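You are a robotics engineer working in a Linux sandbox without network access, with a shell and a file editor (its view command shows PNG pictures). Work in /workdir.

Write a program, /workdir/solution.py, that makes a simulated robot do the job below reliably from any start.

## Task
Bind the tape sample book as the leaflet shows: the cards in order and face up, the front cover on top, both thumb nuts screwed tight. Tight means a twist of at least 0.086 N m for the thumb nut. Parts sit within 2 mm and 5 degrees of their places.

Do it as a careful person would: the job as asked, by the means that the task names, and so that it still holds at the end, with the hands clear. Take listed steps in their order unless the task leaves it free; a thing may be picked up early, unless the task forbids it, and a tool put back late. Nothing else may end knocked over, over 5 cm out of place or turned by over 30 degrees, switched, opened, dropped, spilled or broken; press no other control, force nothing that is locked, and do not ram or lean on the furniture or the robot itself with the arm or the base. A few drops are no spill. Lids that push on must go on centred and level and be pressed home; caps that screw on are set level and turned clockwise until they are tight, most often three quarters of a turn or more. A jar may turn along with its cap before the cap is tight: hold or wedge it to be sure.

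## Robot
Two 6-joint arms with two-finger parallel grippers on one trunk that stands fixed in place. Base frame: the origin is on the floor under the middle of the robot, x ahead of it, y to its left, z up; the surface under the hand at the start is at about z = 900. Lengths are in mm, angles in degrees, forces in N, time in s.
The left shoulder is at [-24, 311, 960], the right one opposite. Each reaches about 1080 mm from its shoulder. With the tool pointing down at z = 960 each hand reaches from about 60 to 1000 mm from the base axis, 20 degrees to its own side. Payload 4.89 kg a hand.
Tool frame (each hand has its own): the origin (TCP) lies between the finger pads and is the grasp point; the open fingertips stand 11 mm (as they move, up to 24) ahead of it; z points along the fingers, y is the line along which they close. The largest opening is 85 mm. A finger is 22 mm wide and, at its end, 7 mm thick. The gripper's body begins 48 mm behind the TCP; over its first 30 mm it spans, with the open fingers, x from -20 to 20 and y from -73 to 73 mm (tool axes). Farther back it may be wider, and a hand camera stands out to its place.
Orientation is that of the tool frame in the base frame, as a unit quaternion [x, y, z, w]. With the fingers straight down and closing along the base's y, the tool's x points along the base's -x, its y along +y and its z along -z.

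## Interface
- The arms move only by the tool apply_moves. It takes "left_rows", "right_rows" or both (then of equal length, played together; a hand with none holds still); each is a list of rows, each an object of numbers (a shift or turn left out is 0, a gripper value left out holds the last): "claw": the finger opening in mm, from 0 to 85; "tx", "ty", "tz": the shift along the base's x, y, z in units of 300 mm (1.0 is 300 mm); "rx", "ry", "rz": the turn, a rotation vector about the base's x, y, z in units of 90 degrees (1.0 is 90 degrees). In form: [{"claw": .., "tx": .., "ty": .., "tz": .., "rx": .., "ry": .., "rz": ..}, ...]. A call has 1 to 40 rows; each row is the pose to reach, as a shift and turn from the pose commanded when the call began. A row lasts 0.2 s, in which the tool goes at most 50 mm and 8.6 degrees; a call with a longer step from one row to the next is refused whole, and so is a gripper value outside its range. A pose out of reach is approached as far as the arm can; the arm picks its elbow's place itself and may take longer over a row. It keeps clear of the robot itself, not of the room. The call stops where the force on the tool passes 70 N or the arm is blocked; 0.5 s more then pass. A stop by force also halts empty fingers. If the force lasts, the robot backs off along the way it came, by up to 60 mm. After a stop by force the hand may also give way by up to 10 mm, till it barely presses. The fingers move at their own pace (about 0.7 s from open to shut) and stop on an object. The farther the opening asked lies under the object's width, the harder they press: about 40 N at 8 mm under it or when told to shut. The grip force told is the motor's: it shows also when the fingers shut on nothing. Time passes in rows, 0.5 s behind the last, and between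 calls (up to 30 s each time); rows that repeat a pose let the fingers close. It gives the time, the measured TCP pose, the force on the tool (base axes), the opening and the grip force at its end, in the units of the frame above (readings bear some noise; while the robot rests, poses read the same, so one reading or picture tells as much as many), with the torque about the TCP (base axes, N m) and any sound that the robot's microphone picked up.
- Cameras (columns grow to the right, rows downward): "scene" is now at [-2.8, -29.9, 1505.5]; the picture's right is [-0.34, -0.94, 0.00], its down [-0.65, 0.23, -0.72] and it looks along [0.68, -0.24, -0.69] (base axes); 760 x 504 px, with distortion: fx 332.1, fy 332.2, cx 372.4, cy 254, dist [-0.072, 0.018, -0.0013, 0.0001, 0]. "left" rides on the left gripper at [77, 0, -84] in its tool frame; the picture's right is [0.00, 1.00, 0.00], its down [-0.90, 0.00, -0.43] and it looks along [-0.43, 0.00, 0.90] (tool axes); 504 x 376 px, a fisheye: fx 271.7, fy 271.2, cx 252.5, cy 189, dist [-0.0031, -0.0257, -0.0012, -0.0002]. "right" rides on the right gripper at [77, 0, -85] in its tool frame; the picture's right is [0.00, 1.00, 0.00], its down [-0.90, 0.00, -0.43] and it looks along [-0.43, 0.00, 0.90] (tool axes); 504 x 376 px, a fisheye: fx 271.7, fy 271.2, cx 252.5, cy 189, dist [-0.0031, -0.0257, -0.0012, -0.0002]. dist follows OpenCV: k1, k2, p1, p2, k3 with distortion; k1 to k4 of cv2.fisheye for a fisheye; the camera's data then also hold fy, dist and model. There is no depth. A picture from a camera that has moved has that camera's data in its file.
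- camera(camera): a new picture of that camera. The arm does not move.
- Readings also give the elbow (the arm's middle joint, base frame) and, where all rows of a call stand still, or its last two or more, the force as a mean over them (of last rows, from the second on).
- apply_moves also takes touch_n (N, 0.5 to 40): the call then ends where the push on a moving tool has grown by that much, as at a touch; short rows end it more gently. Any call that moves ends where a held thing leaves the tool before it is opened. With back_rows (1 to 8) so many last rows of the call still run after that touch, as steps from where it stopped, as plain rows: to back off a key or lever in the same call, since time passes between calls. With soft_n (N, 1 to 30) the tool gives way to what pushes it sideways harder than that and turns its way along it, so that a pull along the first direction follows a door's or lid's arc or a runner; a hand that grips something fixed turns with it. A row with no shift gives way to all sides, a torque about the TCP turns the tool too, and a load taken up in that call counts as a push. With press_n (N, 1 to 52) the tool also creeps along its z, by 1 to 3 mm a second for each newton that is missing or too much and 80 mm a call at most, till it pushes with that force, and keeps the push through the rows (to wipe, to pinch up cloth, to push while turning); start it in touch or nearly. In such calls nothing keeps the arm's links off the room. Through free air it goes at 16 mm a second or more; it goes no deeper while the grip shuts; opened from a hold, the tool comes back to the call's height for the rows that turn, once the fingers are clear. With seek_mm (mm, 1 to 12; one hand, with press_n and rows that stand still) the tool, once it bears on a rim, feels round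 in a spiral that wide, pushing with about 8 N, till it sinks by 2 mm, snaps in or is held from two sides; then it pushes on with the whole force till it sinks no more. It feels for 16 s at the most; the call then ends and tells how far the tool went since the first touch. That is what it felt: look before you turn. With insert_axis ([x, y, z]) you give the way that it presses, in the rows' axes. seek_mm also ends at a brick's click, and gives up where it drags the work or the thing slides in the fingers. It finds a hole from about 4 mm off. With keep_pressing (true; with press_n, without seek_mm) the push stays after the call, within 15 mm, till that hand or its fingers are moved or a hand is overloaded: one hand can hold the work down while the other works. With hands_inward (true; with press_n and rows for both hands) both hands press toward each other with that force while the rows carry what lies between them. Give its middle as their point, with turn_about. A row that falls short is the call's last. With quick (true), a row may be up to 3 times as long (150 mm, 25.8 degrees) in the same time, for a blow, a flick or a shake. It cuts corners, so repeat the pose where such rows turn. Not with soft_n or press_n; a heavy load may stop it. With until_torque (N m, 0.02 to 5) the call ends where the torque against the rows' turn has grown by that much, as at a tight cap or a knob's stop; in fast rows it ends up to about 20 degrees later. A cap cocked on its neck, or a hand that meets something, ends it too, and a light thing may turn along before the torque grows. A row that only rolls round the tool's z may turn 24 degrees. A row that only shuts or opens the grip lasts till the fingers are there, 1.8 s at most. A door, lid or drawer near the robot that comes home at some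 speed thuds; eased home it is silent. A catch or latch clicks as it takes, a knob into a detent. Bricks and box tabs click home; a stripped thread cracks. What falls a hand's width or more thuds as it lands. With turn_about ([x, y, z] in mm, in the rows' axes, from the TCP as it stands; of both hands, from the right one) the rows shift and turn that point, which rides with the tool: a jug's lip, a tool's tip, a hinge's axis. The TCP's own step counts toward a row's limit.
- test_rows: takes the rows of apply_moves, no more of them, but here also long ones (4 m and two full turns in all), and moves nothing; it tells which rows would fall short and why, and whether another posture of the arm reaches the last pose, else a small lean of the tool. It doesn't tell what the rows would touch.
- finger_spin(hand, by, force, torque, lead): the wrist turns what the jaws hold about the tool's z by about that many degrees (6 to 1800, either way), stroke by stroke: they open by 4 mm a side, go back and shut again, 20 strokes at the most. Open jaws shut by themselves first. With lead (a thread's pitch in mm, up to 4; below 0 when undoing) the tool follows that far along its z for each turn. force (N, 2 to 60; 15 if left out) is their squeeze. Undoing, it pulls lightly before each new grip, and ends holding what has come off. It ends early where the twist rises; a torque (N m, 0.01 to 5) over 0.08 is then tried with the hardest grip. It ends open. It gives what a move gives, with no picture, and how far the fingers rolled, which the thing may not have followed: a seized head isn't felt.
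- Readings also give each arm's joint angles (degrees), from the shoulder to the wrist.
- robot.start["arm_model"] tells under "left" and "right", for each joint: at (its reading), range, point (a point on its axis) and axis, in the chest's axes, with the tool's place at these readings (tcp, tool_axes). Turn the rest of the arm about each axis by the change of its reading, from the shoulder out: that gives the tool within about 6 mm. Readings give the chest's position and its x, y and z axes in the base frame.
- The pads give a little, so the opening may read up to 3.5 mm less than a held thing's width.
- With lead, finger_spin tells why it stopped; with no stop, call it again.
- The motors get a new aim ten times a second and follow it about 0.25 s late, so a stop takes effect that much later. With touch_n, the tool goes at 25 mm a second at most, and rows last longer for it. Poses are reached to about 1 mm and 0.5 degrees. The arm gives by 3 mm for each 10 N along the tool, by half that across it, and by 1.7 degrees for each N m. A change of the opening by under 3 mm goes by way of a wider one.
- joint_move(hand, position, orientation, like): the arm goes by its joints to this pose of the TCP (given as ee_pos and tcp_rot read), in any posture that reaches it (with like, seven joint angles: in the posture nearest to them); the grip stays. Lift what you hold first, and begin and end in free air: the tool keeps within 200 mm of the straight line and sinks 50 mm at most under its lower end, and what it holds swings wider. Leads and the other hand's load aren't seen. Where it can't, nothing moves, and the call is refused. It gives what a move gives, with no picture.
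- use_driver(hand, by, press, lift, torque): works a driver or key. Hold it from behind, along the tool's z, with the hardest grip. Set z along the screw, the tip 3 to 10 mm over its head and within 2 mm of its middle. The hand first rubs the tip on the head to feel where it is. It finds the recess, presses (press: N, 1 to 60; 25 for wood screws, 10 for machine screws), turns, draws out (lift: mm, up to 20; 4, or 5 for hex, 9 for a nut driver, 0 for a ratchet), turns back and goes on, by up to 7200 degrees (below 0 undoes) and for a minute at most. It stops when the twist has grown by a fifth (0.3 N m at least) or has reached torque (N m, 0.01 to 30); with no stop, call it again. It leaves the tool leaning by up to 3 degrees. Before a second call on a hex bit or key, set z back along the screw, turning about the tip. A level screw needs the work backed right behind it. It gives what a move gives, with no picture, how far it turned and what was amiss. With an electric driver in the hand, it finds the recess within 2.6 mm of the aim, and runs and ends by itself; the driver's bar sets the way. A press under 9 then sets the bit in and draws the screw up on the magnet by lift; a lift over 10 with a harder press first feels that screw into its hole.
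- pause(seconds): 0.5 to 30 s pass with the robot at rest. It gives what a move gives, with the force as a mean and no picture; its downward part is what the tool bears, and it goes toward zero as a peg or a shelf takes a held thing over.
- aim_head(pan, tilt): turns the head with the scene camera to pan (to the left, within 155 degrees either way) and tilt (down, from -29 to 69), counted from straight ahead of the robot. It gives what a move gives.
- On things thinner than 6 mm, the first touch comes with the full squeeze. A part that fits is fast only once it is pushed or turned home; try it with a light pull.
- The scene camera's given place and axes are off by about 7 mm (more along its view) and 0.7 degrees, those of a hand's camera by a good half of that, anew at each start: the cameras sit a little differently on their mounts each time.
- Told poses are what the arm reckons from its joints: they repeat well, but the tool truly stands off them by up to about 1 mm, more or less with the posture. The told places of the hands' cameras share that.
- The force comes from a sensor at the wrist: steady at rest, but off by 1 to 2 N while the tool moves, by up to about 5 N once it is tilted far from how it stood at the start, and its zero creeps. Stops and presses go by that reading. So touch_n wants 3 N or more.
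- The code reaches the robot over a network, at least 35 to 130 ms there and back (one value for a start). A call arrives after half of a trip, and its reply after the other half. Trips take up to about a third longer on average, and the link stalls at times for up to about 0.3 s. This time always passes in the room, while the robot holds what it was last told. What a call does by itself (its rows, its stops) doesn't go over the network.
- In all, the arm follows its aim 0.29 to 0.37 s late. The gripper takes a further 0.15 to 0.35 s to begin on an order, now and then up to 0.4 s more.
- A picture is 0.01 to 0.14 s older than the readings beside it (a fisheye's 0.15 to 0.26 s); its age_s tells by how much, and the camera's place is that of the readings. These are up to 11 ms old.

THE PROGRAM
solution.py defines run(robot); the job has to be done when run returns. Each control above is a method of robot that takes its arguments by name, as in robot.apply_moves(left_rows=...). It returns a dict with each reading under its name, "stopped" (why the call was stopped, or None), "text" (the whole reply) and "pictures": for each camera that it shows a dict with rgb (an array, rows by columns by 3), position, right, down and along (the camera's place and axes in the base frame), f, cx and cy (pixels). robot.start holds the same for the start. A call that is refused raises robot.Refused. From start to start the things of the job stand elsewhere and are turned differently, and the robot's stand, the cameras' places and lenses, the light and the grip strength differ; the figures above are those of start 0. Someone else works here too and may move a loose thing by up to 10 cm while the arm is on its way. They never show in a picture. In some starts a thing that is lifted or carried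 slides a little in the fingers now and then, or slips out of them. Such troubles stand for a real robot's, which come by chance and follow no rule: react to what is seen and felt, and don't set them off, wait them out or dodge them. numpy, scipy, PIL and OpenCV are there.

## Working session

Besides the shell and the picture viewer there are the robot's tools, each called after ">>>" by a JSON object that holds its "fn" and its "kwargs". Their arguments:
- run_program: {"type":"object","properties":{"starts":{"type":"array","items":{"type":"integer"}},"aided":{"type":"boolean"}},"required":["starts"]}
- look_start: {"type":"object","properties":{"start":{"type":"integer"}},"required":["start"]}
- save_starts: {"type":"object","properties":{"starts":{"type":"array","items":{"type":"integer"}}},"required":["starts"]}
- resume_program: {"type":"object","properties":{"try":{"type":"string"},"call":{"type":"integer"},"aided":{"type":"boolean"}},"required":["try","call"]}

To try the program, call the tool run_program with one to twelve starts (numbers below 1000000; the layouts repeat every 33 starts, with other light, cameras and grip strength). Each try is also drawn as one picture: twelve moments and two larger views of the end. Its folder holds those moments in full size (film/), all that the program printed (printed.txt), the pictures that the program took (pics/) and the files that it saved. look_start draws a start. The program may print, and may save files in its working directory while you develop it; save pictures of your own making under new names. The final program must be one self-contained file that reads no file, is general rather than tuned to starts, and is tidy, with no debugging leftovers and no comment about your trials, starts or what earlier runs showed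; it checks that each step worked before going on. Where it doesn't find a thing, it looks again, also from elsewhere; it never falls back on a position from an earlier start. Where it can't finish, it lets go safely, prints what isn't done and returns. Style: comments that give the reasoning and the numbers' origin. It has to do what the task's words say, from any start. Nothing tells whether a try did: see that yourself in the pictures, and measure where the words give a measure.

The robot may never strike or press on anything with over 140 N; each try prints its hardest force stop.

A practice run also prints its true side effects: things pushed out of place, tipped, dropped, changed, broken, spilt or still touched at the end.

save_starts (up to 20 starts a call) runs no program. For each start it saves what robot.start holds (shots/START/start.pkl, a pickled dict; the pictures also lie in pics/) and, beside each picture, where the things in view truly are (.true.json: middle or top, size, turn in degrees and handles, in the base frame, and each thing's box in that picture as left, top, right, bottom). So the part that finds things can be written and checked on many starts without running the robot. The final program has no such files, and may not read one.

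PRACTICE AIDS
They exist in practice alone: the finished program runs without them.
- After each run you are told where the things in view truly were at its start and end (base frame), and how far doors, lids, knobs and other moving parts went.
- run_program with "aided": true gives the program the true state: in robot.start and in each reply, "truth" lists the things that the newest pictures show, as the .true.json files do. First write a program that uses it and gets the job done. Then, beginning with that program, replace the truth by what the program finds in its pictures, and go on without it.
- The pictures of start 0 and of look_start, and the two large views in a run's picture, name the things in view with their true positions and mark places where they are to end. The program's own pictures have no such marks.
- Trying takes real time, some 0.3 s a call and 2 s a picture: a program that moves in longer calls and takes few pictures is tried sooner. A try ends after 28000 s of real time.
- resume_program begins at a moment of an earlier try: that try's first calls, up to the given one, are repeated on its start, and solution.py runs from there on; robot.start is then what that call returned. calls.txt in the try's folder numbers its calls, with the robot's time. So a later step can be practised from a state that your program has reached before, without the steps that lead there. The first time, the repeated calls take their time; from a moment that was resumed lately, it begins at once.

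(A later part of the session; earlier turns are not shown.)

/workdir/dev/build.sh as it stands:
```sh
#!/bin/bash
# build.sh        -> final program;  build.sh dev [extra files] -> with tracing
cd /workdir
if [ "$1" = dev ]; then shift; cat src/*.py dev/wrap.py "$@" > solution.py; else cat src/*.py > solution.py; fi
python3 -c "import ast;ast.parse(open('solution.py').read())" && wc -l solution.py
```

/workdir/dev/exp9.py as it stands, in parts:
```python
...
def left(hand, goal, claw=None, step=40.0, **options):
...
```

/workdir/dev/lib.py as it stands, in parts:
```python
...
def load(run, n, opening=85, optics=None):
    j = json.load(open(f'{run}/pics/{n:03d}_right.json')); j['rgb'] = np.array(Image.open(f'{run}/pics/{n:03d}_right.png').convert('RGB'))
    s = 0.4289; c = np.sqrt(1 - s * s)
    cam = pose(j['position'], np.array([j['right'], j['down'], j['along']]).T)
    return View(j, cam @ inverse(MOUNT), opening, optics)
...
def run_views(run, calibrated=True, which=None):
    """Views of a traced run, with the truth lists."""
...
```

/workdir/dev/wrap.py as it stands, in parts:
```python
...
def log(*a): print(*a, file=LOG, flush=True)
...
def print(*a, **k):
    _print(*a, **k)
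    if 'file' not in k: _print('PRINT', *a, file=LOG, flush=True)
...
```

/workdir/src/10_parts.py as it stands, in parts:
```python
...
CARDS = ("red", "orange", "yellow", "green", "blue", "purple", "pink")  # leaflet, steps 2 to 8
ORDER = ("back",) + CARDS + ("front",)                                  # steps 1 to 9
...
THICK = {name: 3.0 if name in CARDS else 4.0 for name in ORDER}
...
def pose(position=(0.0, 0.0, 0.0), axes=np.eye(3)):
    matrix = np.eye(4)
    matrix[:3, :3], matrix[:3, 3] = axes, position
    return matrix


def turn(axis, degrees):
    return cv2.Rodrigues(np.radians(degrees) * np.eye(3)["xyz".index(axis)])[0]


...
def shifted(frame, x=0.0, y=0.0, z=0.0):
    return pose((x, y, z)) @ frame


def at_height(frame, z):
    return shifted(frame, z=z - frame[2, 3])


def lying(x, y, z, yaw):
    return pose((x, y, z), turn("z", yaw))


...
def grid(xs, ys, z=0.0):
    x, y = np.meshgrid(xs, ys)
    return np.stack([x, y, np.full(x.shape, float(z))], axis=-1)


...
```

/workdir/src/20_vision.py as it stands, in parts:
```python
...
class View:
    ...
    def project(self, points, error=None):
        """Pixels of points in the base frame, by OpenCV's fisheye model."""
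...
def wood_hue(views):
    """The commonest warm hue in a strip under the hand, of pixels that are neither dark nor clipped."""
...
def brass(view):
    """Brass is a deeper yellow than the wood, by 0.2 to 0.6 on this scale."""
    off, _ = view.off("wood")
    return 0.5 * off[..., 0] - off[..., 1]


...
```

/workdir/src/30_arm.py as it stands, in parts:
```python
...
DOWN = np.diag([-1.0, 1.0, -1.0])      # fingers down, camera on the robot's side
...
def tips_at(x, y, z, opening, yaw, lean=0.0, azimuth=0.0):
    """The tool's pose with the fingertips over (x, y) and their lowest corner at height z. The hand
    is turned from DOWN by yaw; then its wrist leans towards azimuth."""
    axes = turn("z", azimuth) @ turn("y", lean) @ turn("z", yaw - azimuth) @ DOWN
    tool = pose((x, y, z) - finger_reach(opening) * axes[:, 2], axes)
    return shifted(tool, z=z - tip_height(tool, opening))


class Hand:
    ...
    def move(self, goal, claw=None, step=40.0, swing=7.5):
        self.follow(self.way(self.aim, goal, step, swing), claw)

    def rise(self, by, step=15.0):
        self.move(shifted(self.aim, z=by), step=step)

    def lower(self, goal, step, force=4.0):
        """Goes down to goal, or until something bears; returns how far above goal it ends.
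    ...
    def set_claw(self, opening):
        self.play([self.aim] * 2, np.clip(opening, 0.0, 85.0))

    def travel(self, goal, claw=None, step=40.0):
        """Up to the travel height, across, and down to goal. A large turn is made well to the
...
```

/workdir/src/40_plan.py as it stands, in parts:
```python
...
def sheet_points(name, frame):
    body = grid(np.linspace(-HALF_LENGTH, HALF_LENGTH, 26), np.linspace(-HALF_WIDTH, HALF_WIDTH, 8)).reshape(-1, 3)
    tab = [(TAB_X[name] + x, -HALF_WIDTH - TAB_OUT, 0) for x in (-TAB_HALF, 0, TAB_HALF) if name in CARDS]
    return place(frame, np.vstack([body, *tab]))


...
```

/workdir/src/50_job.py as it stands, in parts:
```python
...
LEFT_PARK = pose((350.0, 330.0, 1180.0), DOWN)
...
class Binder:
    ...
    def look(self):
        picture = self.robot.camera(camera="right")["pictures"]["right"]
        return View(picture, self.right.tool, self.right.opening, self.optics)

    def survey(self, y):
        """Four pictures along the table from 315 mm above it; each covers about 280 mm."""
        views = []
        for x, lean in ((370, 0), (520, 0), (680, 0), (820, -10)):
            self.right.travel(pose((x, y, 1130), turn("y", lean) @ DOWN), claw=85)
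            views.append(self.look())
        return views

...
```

```bash
cd /workdir && cat > dev/nutdrop.py <<'E'

def _tp(t, n): return lying(t['centre'][0], t['centre'][1], t['foot_top_z'][0] + THICK[n], t['yaw']) @ pose((0, 3.5 * (n in CARDS), 0))
def _run(robot):
    job = Binder(robot); self = job; hand = self.right
    rng = np.random.default_rng(int(abs(robot.start['right_ee_pos'][0] * 10)))
    self.left.move(at_height(LEFT_PARK, self.left.aim[2, 3]), claw=0)
    hand.move(at_height(hand.aim, max(hand.aim[2, 3], 1200.0)))
    hand.move(pose((420, -300, 1200), DOWN))
    views = self.survey(-300.0)
    self.optics.wood = wood_hue(views)
    pickle.dump((self.optics.error, self.optics.wood), open('optics.pkl', 'wb'))
    T, nuts = {}, []
    for d in robot.views:
        for t in d['truth']:
            T[t['name'].split()[0]] = t
            if t['name'] == 'thumb nut' and t['centre'] not in nuts: nuts.append(t['centre'])
    l = T['sample']['centre']; hand.leaflet = (l[1] + 104, l[0] - 216, l[0] + 216)
    S = {n: _tp(T[n], n) for n in ORDER}; S['back'] = at_height(S['back'], 904)
    for yaw in (0, -90, 90):
        hand.travel(pose((*S["back"][:2, 3], 1020), turn("z", yaw) @ DOWN)); self.look()
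    obs = np.vstack([sheet_points(n, f) for n, f in S.items()] + [np.array(nuts)])
    g = grid(np.arange(S['red'][0, 3], S['orange'][0, 3], 10.), np.arange(l[1] + 200, S['blue'][1, 3] - 30, 10.), 900).reshape(-1, 3)
    spot = g[np.linalg.norm(g[:, None, :2] - obs[None, :, :2], axis=2).min(1).argmax()]
    c = np.array(min(nuts, key=lambda c: np.linalg.norm(c - spot)))
    def truth():
        return min((t for t in robot.views[-1]['truth'] if t['name'] == 'thumb nut'), key=lambda t: np.linalg.norm(t['centre'] - spot))
    for k in range(9):
        try:
            tool = tips_at(c[0], c[1], 902.5 if k else 904, 17.2, 0)
            hand.travel(shifted(tool, z=25), claw=40); hand.lower(tool, step=5); hand.set_claw(8)
            lean = (0, 0, 0, 25, 45, 0, 50, 50, 0)[k]
            hand.travel(tips_at(spot[0], spot[1], 955 if lean == 0 else 935, 17.2, rng.uniform(-30, 30) if lean == 0 else 0, lean, 0))
            hand.set_claw(40)
        except Trouble as e: log('trouble', e)
        hand.travel(tips_at(spot[0] + 65, spot[1], 975, 85, 0), claw=85); self.look()
        t = truth(); c = np.array(t['centre']); log('NUT', k, t)
        for dx, dy in ((65, 0), (-10, 0), (50, 80)):
            hand.travel(tips_at(c[0] + dx, c[1] + dy, 955, 85, 0), claw=85); self.look()
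    hand.rise(80)
E
dev/build.sh dev dev/nutdrop.py
```

```text
1561 solution.py
```

>>> {"fn": "run_program", "kwargs": {"starts": [1003,1033,1031,1011,1013], "aided": true}}

```text
start 1003: the program ran to its end; ended at 236 s after 158 calls; force stops 0; side effects: none; picture: runs/024_start1003/film.png
truly, at the start (base frame, mm): back cover middle [672.0, -247.0, 918.0], turned 175.0 degrees; red swatch card middle [366.0, -206.0, 915.0], turned 176.0 degrees; orange swatch card middle [889.0, -302.0, 915.0], turned 171.0 degrees; yellow swatch card middle [353.0, -381.0, 915.0], turned 176.0 degrees; green swatch card middle [916.0, -128.0, 915.0], turned 171.0 degrees; blue swatch card middle [373.0, -118.0, 915.0], turned 176.0 degrees; purple swatch card middle [876.0, -389.0, 915.0], turned 171.0 degrees; pink swatch card middle [360.0, -294.0, 915.0], turned 176.0 degrees; front cover middle [902.0, -219.0, 916.0], turned 171.0 degrees; thumb nut middle [783.0, -204.0, 906.0], turned -85.0 degrees; thumb nut middle [715.0, -156.0, 906.0], turned 139.0 degrees; sample book leaflet middle [640.0, -544.0, 1033.0], turned 180.0 degrees; card rest middle [363.0, -250.0, 907.0], turned 176.0 degrees; top drawer middle [550.0, -275.0, 779.0], slid to 0.0 (shut 0.0, open 475.0); card rest middle [896.0, -259.0, 907.0], turned 171.0 degrees
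truly, at the end (base frame, mm): back cover middle [672.0, -247.0, 918.0], turned 175.0 degrees; red swatch card middle [366.0, -206.0, 915.0], turned 176.0 degrees; orange swatch card middle [889.0, -302.0, 915.0], turned 171.0 degrees; yellow swatch card middle [353.0, -381.0, 915.0], turned 176.0 degrees; green swatch card middle [916.0, -128.0, 915.0], turned 171.0 degrees; blue swatch card middle [373.0, -118.0, 915.0], turned 176.0 degrees; purple swatch card middle [876.0, -389.0, 915.0], turned 171.0 degrees; pink swatch card middle [360.0, -294.0, 915.0], turned 176.0 degrees; front cover middle [902.0, -219.0, 916.0], turned 171.0 degrees; thumb nut middle [783.0, -204.0, 906.0], turned -85.0 degrees; thumb nut middle [535.0, -343.0, 909.0], turned -165.0 degrees; card rest middle [363.0, -250.0, 907.0], turned 176.0 degrees; top drawer middle [550.0, -275.0, 779.0], slid to 0.0 (shut 0.0, open 475.0); sample book leaflet middle [640.0, -544.0, 1033.0], turned 180.0 degrees; card rest middle [896.0, -259.0, 907.0], turned 171.0 degrees; second drawer middle [550.0, -275.0, 635.0], slid to 0.0 (shut 0.0, open 475.0)
truly, parts that move: top drawer slides from 0 (shut) to 475 (open) mm: 0 at the start, 0 to 0 on the way, 0 at the end; second drawer slides from 0 (shut) to 475 (open) mm: 0 at the start, 0 to 0 on the way, 0 at the end

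start 1033: the program ran to its end; ended at 232 s after 158 calls; force stops 0; side effects: none; picture: runs/024_start1033/film.png
truly, at the start (base frame, mm): back cover middle [643.0, -324.0, 918.0], turned -173.0 degrees; red swatch card middle [385.0, -312.0, 915.0], turned 178.0 degrees; orange swatch card middle [850.0, -393.0, 915.0], turned 168.0 degrees; yellow swatch card middle [380.0, -488.0, 915.0], turned 178.0 degrees; green swatch card middle [888.0, -222.0, 915.0], turned 168.0 degrees; blue swatch card middle [387.0, -224.0, 915.0], turned 178.0 degrees; purple swatch card middle [831.0, -479.0, 915.0], turned 168.0 degrees; pink swatch card middle [383.0, -400.0, 915.0], turned 178.0 degrees; front cover middle [868.0, -311.0, 916.0], turned 168.0 degrees; thumb nut middle [707.0, -234.0, 906.0], turned 154.0 degrees; thumb nut middle [490.0, -351.0, 906.0], turned -149.0 degrees; sample book leaflet middle [628.0, -643.0, 1033.0], turned 178.0 degrees; card rest middle [384.0, -357.0, 907.0], turned 178.0 degrees
truly, at the end (base frame, mm): back cover middle [643.0, -324.0, 918.0], turned -173.0 degrees; red swatch card middle [385.0, -312.0, 915.0], turned 178.0 degrees; orange swatch card middle [850.0, -393.0, 915.0], turned 168.0 degrees; yellow swatch card middle [380.0, -488.0, 915.0], turned 178.0 degrees; green swatch card middle [888.0, -222.0, 915.0], turned 168.0 degrees; blue swatch card middle [387.0, -224.0, 915.0], turned 178.0 degrees; purple swatch card middle [831.0, -479.0, 915.0], turned 168.0 degrees; pink swatch card middle [383.0, -400.0, 915.0], turned 178.0 degrees; front cover middle [868.0, -311.0, 916.0], turned 168.0 degrees; thumb nut middle [707.0, -234.0, 906.0], turned 154.0 degrees; thumb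 nut middle [647.0, -470.0, 906.0], turned -83.0 degrees; card rest middle [860.0, -351.0, 907.0], turned 168.0 degrees; sample book leaflet middle [628.0, -643.0, 1033.0], turned 178.0 degrees; top drawer middle [550.0, -375.0, 779.0], slid to 0.0 (shut 0.0, open 475.0); card rest middle [384.0, -357.0, 907.0], turned 178.0 degrees; second drawer middle [550.0, -375.0, 635.0], slid to 0.0 (shut 0.0, open 475.0)
truly, parts that move: top drawer slides from 0 (shut) to 475 (open) mm: 0 at the start, 0 to 0 on the way, 0 at the end; second drawer slides from 0 (shut) to 475 (open) mm: 0 at the start, 0 to 0 on the way, 0 at the end

start 1031: the program ran to its end; ended at 220 s after 157 calls; force stops 0; side effects: none; picture: runs/024_start1031/film.png
truly, at the start (base frame, mm): back cover middle [581.0, -307.0, 918.0], turned -6.0 degrees; red swatch card middle [376.0, -212.0, 915.0], turned -175.0 degrees; orange swatch card middle [839.0, -286.0, 915.0], turned -171.0 degrees; yellow swatch card middle [392.0, -387.0, 915.0], turned -175.0 degrees; green swatch card middle [812.0, -112.0, 915.0], turned -171.0 degrees; blue swatch card middle [369.0, -124.0, 915.0], turned -175.0 degrees; purple swatch card middle [853.0, -373.0, 915.0], turned -171.0 degrees; pink swatch card middle [384.0, -300.0, 915.0], turned -175.0 degrees; front cover middle [826.0, -202.0, 916.0], turned -171.0 degrees; thumb nut middle [620.0, -205.0, 906.0], turned -143.0 degrees; thumb nut middle [565.0, -134.0, 906.0], turned -165.0 degrees; sample book leaflet middle [640.0, -544.0, 1033.0], turned 180.0 degrees; card rest middle [380.0, -256.0, 907.0], turned -175.0 degrees
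truly, at the end (base frame, mm): back cover middle [581.0, -307.0, 918.0], turned -6.0 degrees; red swatch card middle [376.0, -212.0, 915.0], turned -175.0 degrees; orange swatch card middle [839.0, -286.0, 915.0], turned -171.0 degrees; yellow swatch card middle [392.0, -387.0, 915.0], turned -175.0 degrees; green swatch card middle [812.0, -112.0, 915.0], turned -171.0 degrees; blue swatch card middle [369.0, -124.0, 915.0], turned -175.0 degrees; purple swatch card middle [853.0, -373.0, 915.0], turned -171.0 degrees; pink swatch card middle [384.0, -300.0, 915.0], turned -175.0 degrees; front cover middle [826.0, -202.0, 916.0], turned -171.0 degrees; thumb nut middle [696.0, -179.0, 906.0], turned -141.0 degrees; thumb nut middle [551.0, -180.0, 906.0], turned -30.0 degrees; card rest middle [380.0, -256.0, 907.0], turned -175.0 degrees; card rest middle [832.0, -243.0, 907.0], turned -171.0 degrees; top drawer middle [550.0, -275.0, 779.0], slid to 0.0 (shut 0.0, open 475.0); sample book leaflet middle [640.0, -544.0, 1033.0], turned 180.0 degrees; second drawer middle [550.0, -275.0, 635.0], slid to 0.0 (shut 0.0, open 475.0)
truly, parts that move: top drawer slides from 0 (shut) to 475 (open) mm: 0 at the start, 0 to 0 on the way, 0 at the end; second drawer slides from 0 (shut) to 475 (open) mm: 0 at the start, 0 to 0 on the way, 0 at the end

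start 1011: the program ran to its end; ended at 212 s after 149 calls; force stops 0; side effects: book nut on the floor; picture: runs/024_start1011/film.png
truly, at the start (base frame, mm): back cover middle [686.0, -304.0, 918.0], turned 174.0 degrees; red swatch card middle [474.0, -207.0, 915.0], turned -168.0 degrees; orange swatch card middle [926.0, -286.0, 915.0], turned -179.0 degrees; yellow swatch card middle [512.0, -379.0, 915.0], turned -168.0 degrees; green swatch card middle [923.0, -110.0, 915.0], turned -179.0 degrees; blue swatch card middle [456.0, -121.0, 915.0], turned -168.0 degrees; purple swatch card middle [927.0, -373.0, 915.0], turned -179.0 degrees; pink swatch card middle [493.0, -293.0, 915.0], turned -168.0 degrees; front cover middle [924.0, -201.0, 916.0], turned -179.0 degrees; thumb nut middle [644.0, -225.0, 906.0], turned -163.0 degrees; thumb nut middle [786.0, -243.0, 906.0], turned -176.0 degrees; sample book leaflet middle [690.0, -544.0, 1033.0], turned 180.0 degrees; card rest middle [484.0, -250.0, 907.0], turned -168.0 degrees; top drawer middle [600.0, -275.0, 779.0], slid to 0.0 (shut 0.0, open 475.0)
truly, at the end (base frame, mm): back cover middle [686.0, -304.0, 918.0], turned 174.0 degrees; red swatch card middle [474.0, -207.0, 915.0], turned -168.0 degrees; orange swatch card middle [926.0, -286.0, 915.0], turned -179.0 degrees; yellow swatch card middle [512.0, -379.0, 915.0], turned -168.0 degrees; green swatch card middle [923.0, -110.0, 915.0], turned -179.0 degrees; blue swatch card middle [456.0, -121.0, 915.0], turned -168.0 degrees; purple swatch card middle [927.0, -373.0, 915.0], turned -179.0 degrees; pink swatch card middle [493.0, -293.0, 915.0], turned -168.0 degrees; front cover middle [924.0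, -201.0, 916.0], turned -179.0 degrees; thumb nut middle [715.0, -264.0, 909.0], turned -128.0 degrees; card rest middle [925.0, -242.0, 907.0], turned -179.0 degrees; card rest middle [484.0, -250.0, 907.0], turned -168.0 degrees; top drawer middle [600.0, -275.0, 779.0], slid to 0.0 (shut 0.0, open 475.0); sample book leaflet middle [690.0, -544.0, 1033.0], turned 180.0 degrees
truly, parts that move: top drawer slides from 0 (shut) to 475 (open) mm: 0 at the start, 0 to 0 on the way, 0 at the end; second drawer slides from 0 (shut) to 475 (open) mm: 0 at the start, 0 to 0 on the way, 0 at the end

start 1013: the program ran to its end; ended at 202 s after 149 calls; force stops 0; side effects: none; picture: runs/024_start1013/film.png
truly, at the start (base frame, mm): back cover middle [657.0, -332.0, 918.0], turned -123.0 degrees; red swatch card middle [438.0, -209.0, 915.0], turned 179.0 degrees; orange swatch card middle [847.0, -300.0, 915.0], turned 168.0 degrees; yellow swatch card middle [433.0, -385.0, 915.0], turned 179.0 degrees; green swatch card middle [884.0, -128.0, 915.0], turned 168.0 degrees; blue swatch card middle [440.0, -121.0, 915.0], turned 179.0 degrees; purple swatch card middle [829.0, -386.0, 915.0], turned 168.0 degrees; pink swatch card middle [436.0, -297.0, 915.0], turned 179.0 degrees; front cover middle [865.0, -217.0, 916.0], turned 168.0 degrees; thumb nut middle [542.0, -284.0, 906.0], turned -145.0 degrees; thumb nut middle [629.0, -143.0, 906.0], turned 157.0 degrees; card rest middle [437.0, -254.0, 907.0], turned 179.0 degrees; sample book leaflet middle [622.0, -549.0, 1033.0], turned 180.0 degrees; top drawer middle [550.0, -275.0, 779.0], slid to 0.0 (shut 0.0, open 475.0)
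truly, at the end (base frame, mm): back cover middle [657.0, -332.0, 918.0], turned -123.0 degrees; red swatch card middle [438.0, -209.0, 915.0], turned 179.0 degrees; orange swatch card middle [847.0, -300.0, 915.0], turned 168.0 degrees; yellow swatch card middle [433.0, -385.0, 915.0], turned 179.0 degrees; green swatch card middle [884.0, -128.0, 915.0], turned 168.0 degrees; blue swatch card middle [440.0, -121.0, 915.0], turned 179.0 degrees; purple swatch card middle [829.0, -386.0, 915.0], turned 168.0 degrees; pink swatch card middle [436.0, -297.0, 915.0], turned 179.0 degrees; front cover middle [865.0, -217.0, 916.0], turned 168.0 degrees; thumb nut middle [542.0, -284.0, 906.0], turned -145.0 degrees; thumb nut middle [694.0, -116.0, 906.0], turned 94.0 degrees; card rest middle [856.0, -258.0, 907.0], turned 168.0 degrees; card rest middle [437.0, -254.0, 907.0], turned 179.0 degrees; top drawer middle [550.0, -275.0, 779.0], slid to 0.0 (shut 0.0, open 475.0)
truly, parts that move: top drawer slides from 0 (shut) to 475 (open) mm: 0 at the start, 0 to 0 on the way, 0 at the end; second drawer slides from 0 (shut) to 475 (open) mm: 0 at the start, 0 to 0 on the way, 0 at the end
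```

```bash
cd /workdir && cat > /tmp/m.py <<'E'
exec(open('/workdir/dev/lib.py').read())
rows=[];DS={}
for s in (1003,1033,1031,1011,1013):
    L,o=run_views(f'024_start{s}',calibrated=False); o.error=pickle.load(open(f'/tmp/err_023_start{s}.pkl','rb'))
    V=L[7:]; line=''; tiles=[[],[],[]]
    ts=[eval(l.split(' ',2)[2]) for l in open(f'runs/024_start{s}/log.txt') if l.startswith('NUT')]
    for k,t in enumerate(ts):
        line+=' %s/%d'%(np.array(t['centre']).astype(int),t['tilt'])
        for j in range(3):
            v=V[4*k+1+j]; u=v.project(np.array(t['centre'],float))
            c=cv2.getRectSubPix(v.rgb,(60,60),(float(u[0]),float(u[1]))); tiles[j].append(cv2.resize(c,(120,120),interpolation=cv2.INTER_CUBIC))
    print(s,line); rows.append(np.hstack([np.vstack([tiles[0][k],tiles[1][k]]) for k in range(9)]))
print(t)
Image.fromarray(np.vstack(rows)).save('/tmp/m.png')
E
python3 /tmp/m.py
```

```text
1003  [ 535 -344  906]/0 [ 559 -359  906]/180 [ 538 -333  909]/90 [ 574 -340  909]/90 [ 531 -343  909]/90 [ 574 -337  909]/90 [ 527 -342  909]/90 [ 540 -344  909]/90 [ 535 -343  909]/90
1033  [ 663 -453  909]/90 [ 663 -431  906]/0 [ 694 -457  906]/180 [ 620 -449  906]/0 [ 659 -444  906]/0 [ 645 -476  906]/180 [ 658 -443  906]/180 [ 656 -443  906]/180 [ 647 -470  906]/0
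1031  [ 545 -205  906]/0 [ 557 -181  906]/180 [ 551 -204  906]/180 [ 516 -205  906]/0 [ 548 -206  909]/49 [ 543 -202  906]/0 [ 536 -203  906]/0 [ 537 -204  906]/0 [ 551 -180  906]/180
1011  [ 728 -177  909]/90 [ 723 -163  909]/90 [ 725 -163  909]/90 [ 728 -163  909]/90 [ 644 -225  906]/0 [ 727 -165  906]/0 [ 756 -157  909]/90 [ 740 -232  909]/90 [ 715 -264  909]/90
1013  [ 588 -182  906]/0 [ 732 -152  906]/180 [ 715 -156  906]/180 [ 679 -162  906]/180 [ 696 -150  909]/90 [ 707 -168  909]/90 [ 723 -166  909]/90 [ 731 -165  909]/90 [ 694 -116  906]/180
{'name': 'thumb nut', 'centre': [694.0, -116.0, 906.0], 'size': [18.0, 18.0, 12.0], 'yaw': 94.0, 'tilt': 180, 'foot_top_z': [900.0, 912.0]}
```

View /tmp/m.png

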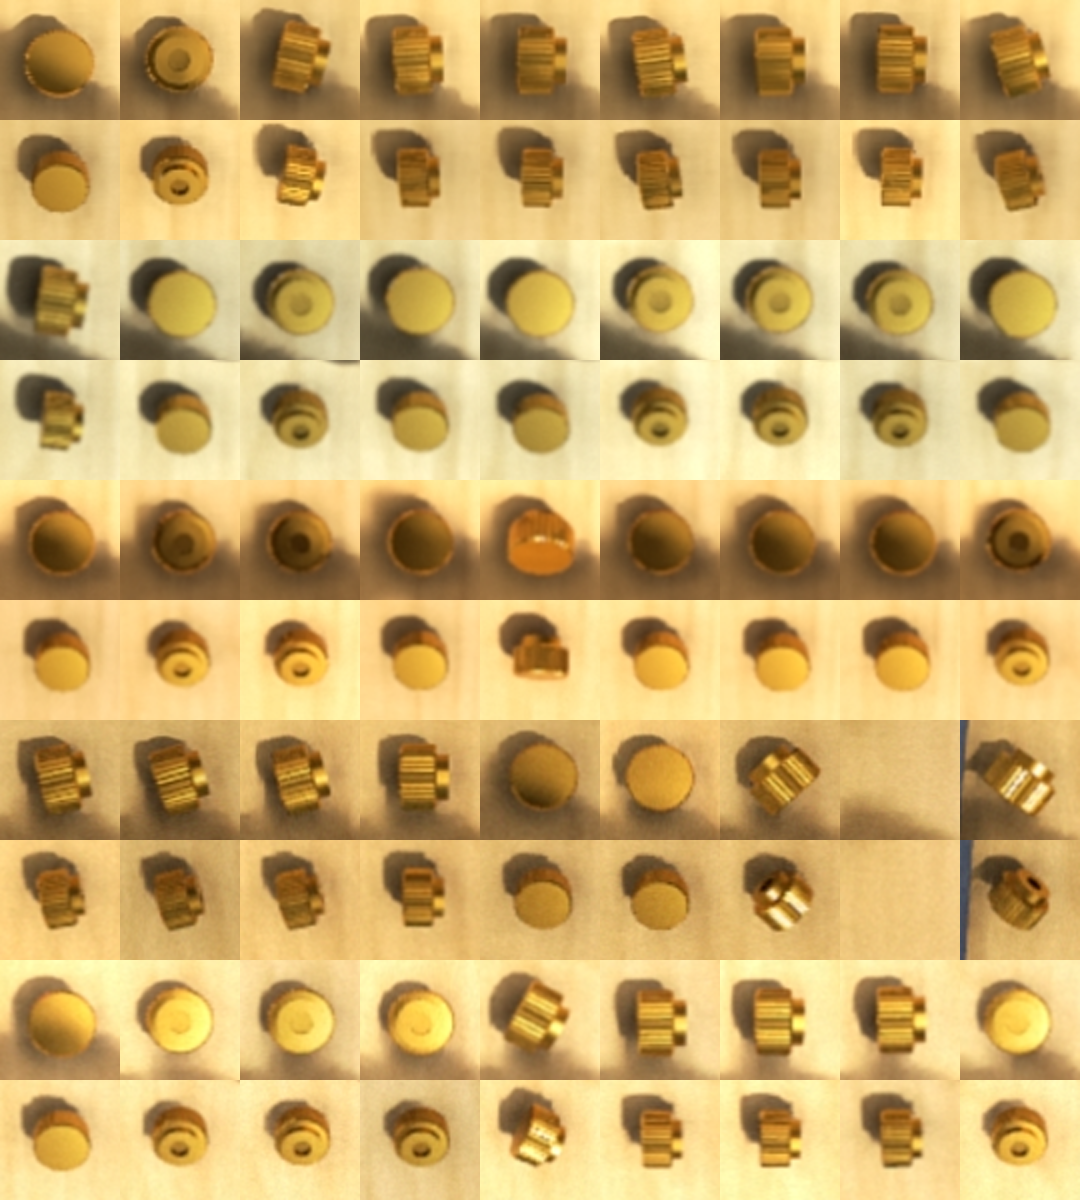

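```bash
cd /workdir && cat >> dev/lib.py <<'E'
def nut_sets():
    """(start, truth, [top, oblique, sideways]) for the dropped nuts."""
    for s in (1003, 1033, 1031, 1011, 1013):
        L, o = run_views(f'024_start{s}', calibrated=False); o.error = pickle.load(open(f'/tmp/err_023_start{s}.pkl', 'rb'))
        ts = [eval(l.split(' ', 2)[2]) for l in open(f'runs/024_start{s}/log.txt') if l.startswith('NUT')]
        for k, t in enumerate(ts):
            if (s, k) != (1011, 7): yield s, t, L[8 + 4 * k:11 + 4 * k]
E
cat > /tmp/m.py <<'E'
exec(open('/workdir/dev/lib.py').read())
tiles=[]
for s,t,V in nut_sets():
    col=[]
    for v in V:
        u=v.project(np.array(t['centre'],float)); c=cv2.getRectSubPix(brass(v),(60,60),(float(u[0]),float(u[1])))
        col.append(cv2.resize(np.clip((c+0.2)/0.8*255,0,255).astype(np.uint8),(90,90),interpolation=cv2.INTER_CUBIC))
    tiles.append(np.vstack(col))
tiles.append(tiles[0]*0)
Image.fromarray(np.vstack([np.hstack(tiles[i:i+15]) for i in (0,15,30)])).save('/tmp/m.png')
E
python3 /tmp/m.py
```

```text
(no output)
```

View /tmp/m.png

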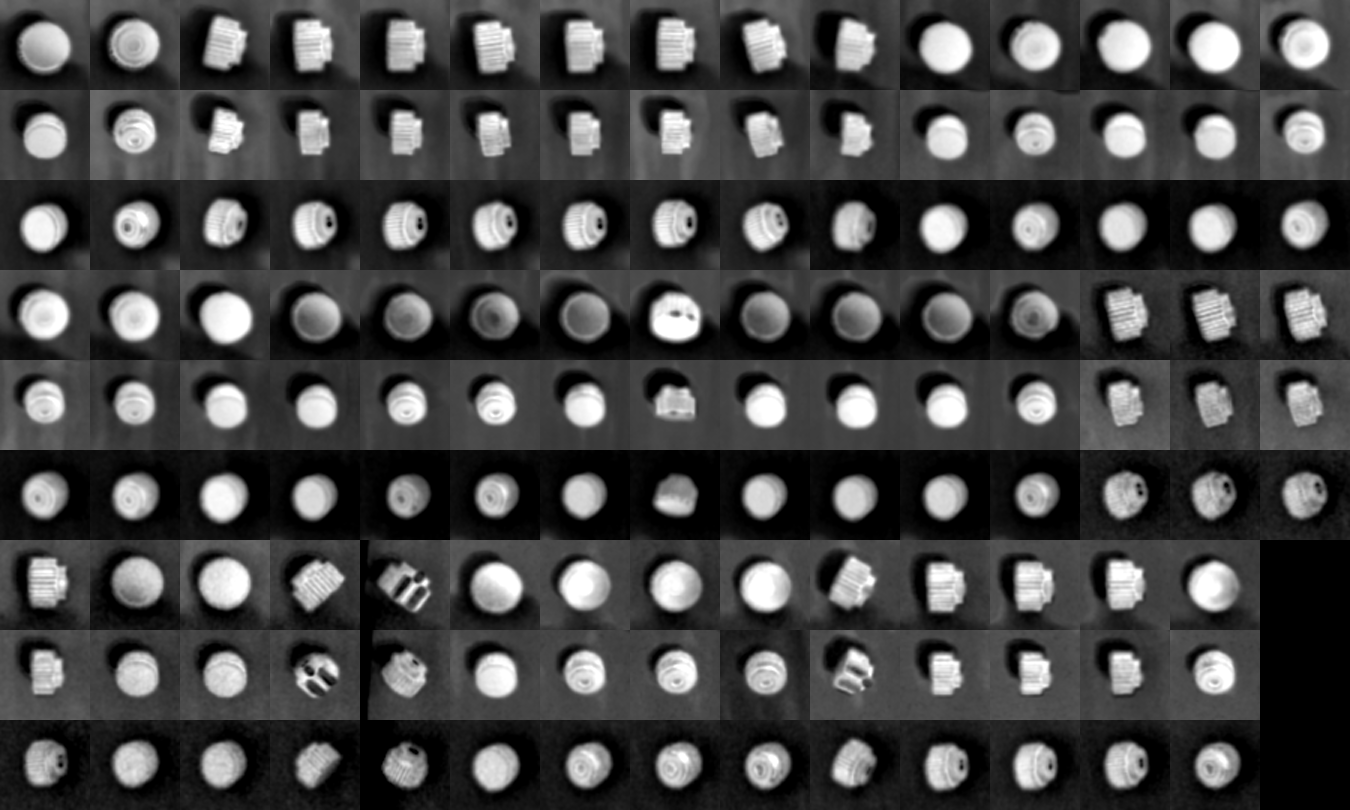

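```bash
cd /workdir; wc -l src/*; cat src/10_parts.py
```

```text
  114 src/10_parts.py
  448 src/20_vision.py
  227 src/30_arm.py
  146 src/40_plan.py
  514 src/50_job.py
 1449 total
import copy
import functools
import itertools

import cv2
import numpy as np
from scipy.optimize import least_squares
from scipy.spatial.transform import Rotation

# --------------------------------------------------------------------------
# The parts. Sizes (mm) are measured in rectified pictures of the hand camera.
# A sheet (card or cover) has its frame in the middle of its top face: x along
# it, y towards the spine (the edge with the holes), z up.
# --------------------------------------------------------------------------
CARDS = ("red", "orange", "yellow", "green", "blue", "purple", "pink")  # leaflet, steps 2 to 8
ORDER = ("back",) + CARDS + ("front",)                                  # steps 1 to 9
HALF_LENGTH, HALF_WIDTH = 75.0, 26.0
THICK = {name: 3.0 if name in CARDS else 4.0 for name in ORDER}
TAB_X = {name: 19.5 * (i - 3) for i, name in enumerate(CARDS)}          # index tabs on the fore-edge
TAB_HALF, TAB_OUT = 8.0, 7.0
POSTS = np.array([[-50.0, 17.0, 0.0], [50.0, 17.0, 0.0]])               # the holes lie there too
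TABLE_Z = 900.0
POST_TOP = TABLE_Z + 37.0
RAIL_TOP = TABLE_Z + 14.0
NUT_RADIUS, NUT_HEIGHT, NUT_COLLAR = 8.6, 12.0, 4.0                     # the knurled head sits on a collar
NUT_PITCH = 0.8                                                         # of an M5 thread, as on a 5 mm post
# Height of each sheet's top face in the finished book.
LEVEL = dict(zip(ORDER, TABLE_Z + np.cumsum([THICK[name] for name in ORDER])))


# --------------------------------------------------------------------------
# Poses are 4 x 4 matrices in the base frame.
# --------------------------------------------------------------------------
def pose(position=(0.0, 0.0, 0.0), axes=np.eye(3)):
    matrix = np.eye(4)
    matrix[:3, :3], matrix[:3, 3] = axes, position
    return matrix


def turn(axis, degrees):
    return cv2.Rodrigues(np.radians(degrees) * np.eye(3)["xyz".index(axis)])[0]


def rotvec(axes):
    return Rotation.from_matrix(axes).as_rotvec(degrees=True)


def nudge(values):
    """The pose for a shift (three values, mm) and a rotation vector (three values, degrees)."""
    return pose(values[:3], cv2.Rodrigues(np.radians(values[3:6]))[0])


def shifted(frame, x=0.0, y=0.0, z=0.0):
    return pose((x, y, z)) @ frame


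def at_height(frame, z):
    return shifted(frame, z=z - frame[2, 3])


def lying(x, y, z, yaw):
    return pose((x, y, z), turn("z", yaw))


def place(frame, points):
    return np.asarray(points, float) @ frame[:3, :3].T + frame[:3, 3]


def inverse(frame):
    return np.linalg.inv(frame)


def bearing(vector):
    return np.degrees(np.arctan2(vector[1], vector[0]))


def yaw_of(frame):
    return bearing(frame[:, 0])


def tilt_of(frame):
    return np.degrees(np.arccos(np.clip(frame[2, 2], -1.0, 1.0)))


def levelled(frame, z):
    return lying(frame[0, 3], frame[1, 3], z, yaw_of(frame))


def wrap(degrees):
    return (degrees + 180.0) % 360.0 - 180.0


def grid(xs, ys, z=0.0):
    x, y = np.meshgrid(xs, ys)
    return np.stack([x, y, np.full(x.shape, float(z))], axis=-1)


def around(frame, reach):
    """The window (x from, x to, y from, y to) round a place."""
    x, y = frame[:2, 3]
    return x - reach, x + reach, y - reach, y + reach


def hole_gap(one, other):
    """How far the worse pair of holes of two sheets lies apart, seen from above."""
    return np.linalg.norm((place(one, POSTS) - place(other, POSTS))[:, :2], axis=1).max()


def finger_reach(opening):
    """How far the fingertips stand ahead of the TCP. They swing on 57 mm links, from
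    11 mm when open to 24 mm when shut."""
    return -32.5 + np.sqrt(57.0 ** 2 - (opening / 2.0 - 5.5) ** 2)
```

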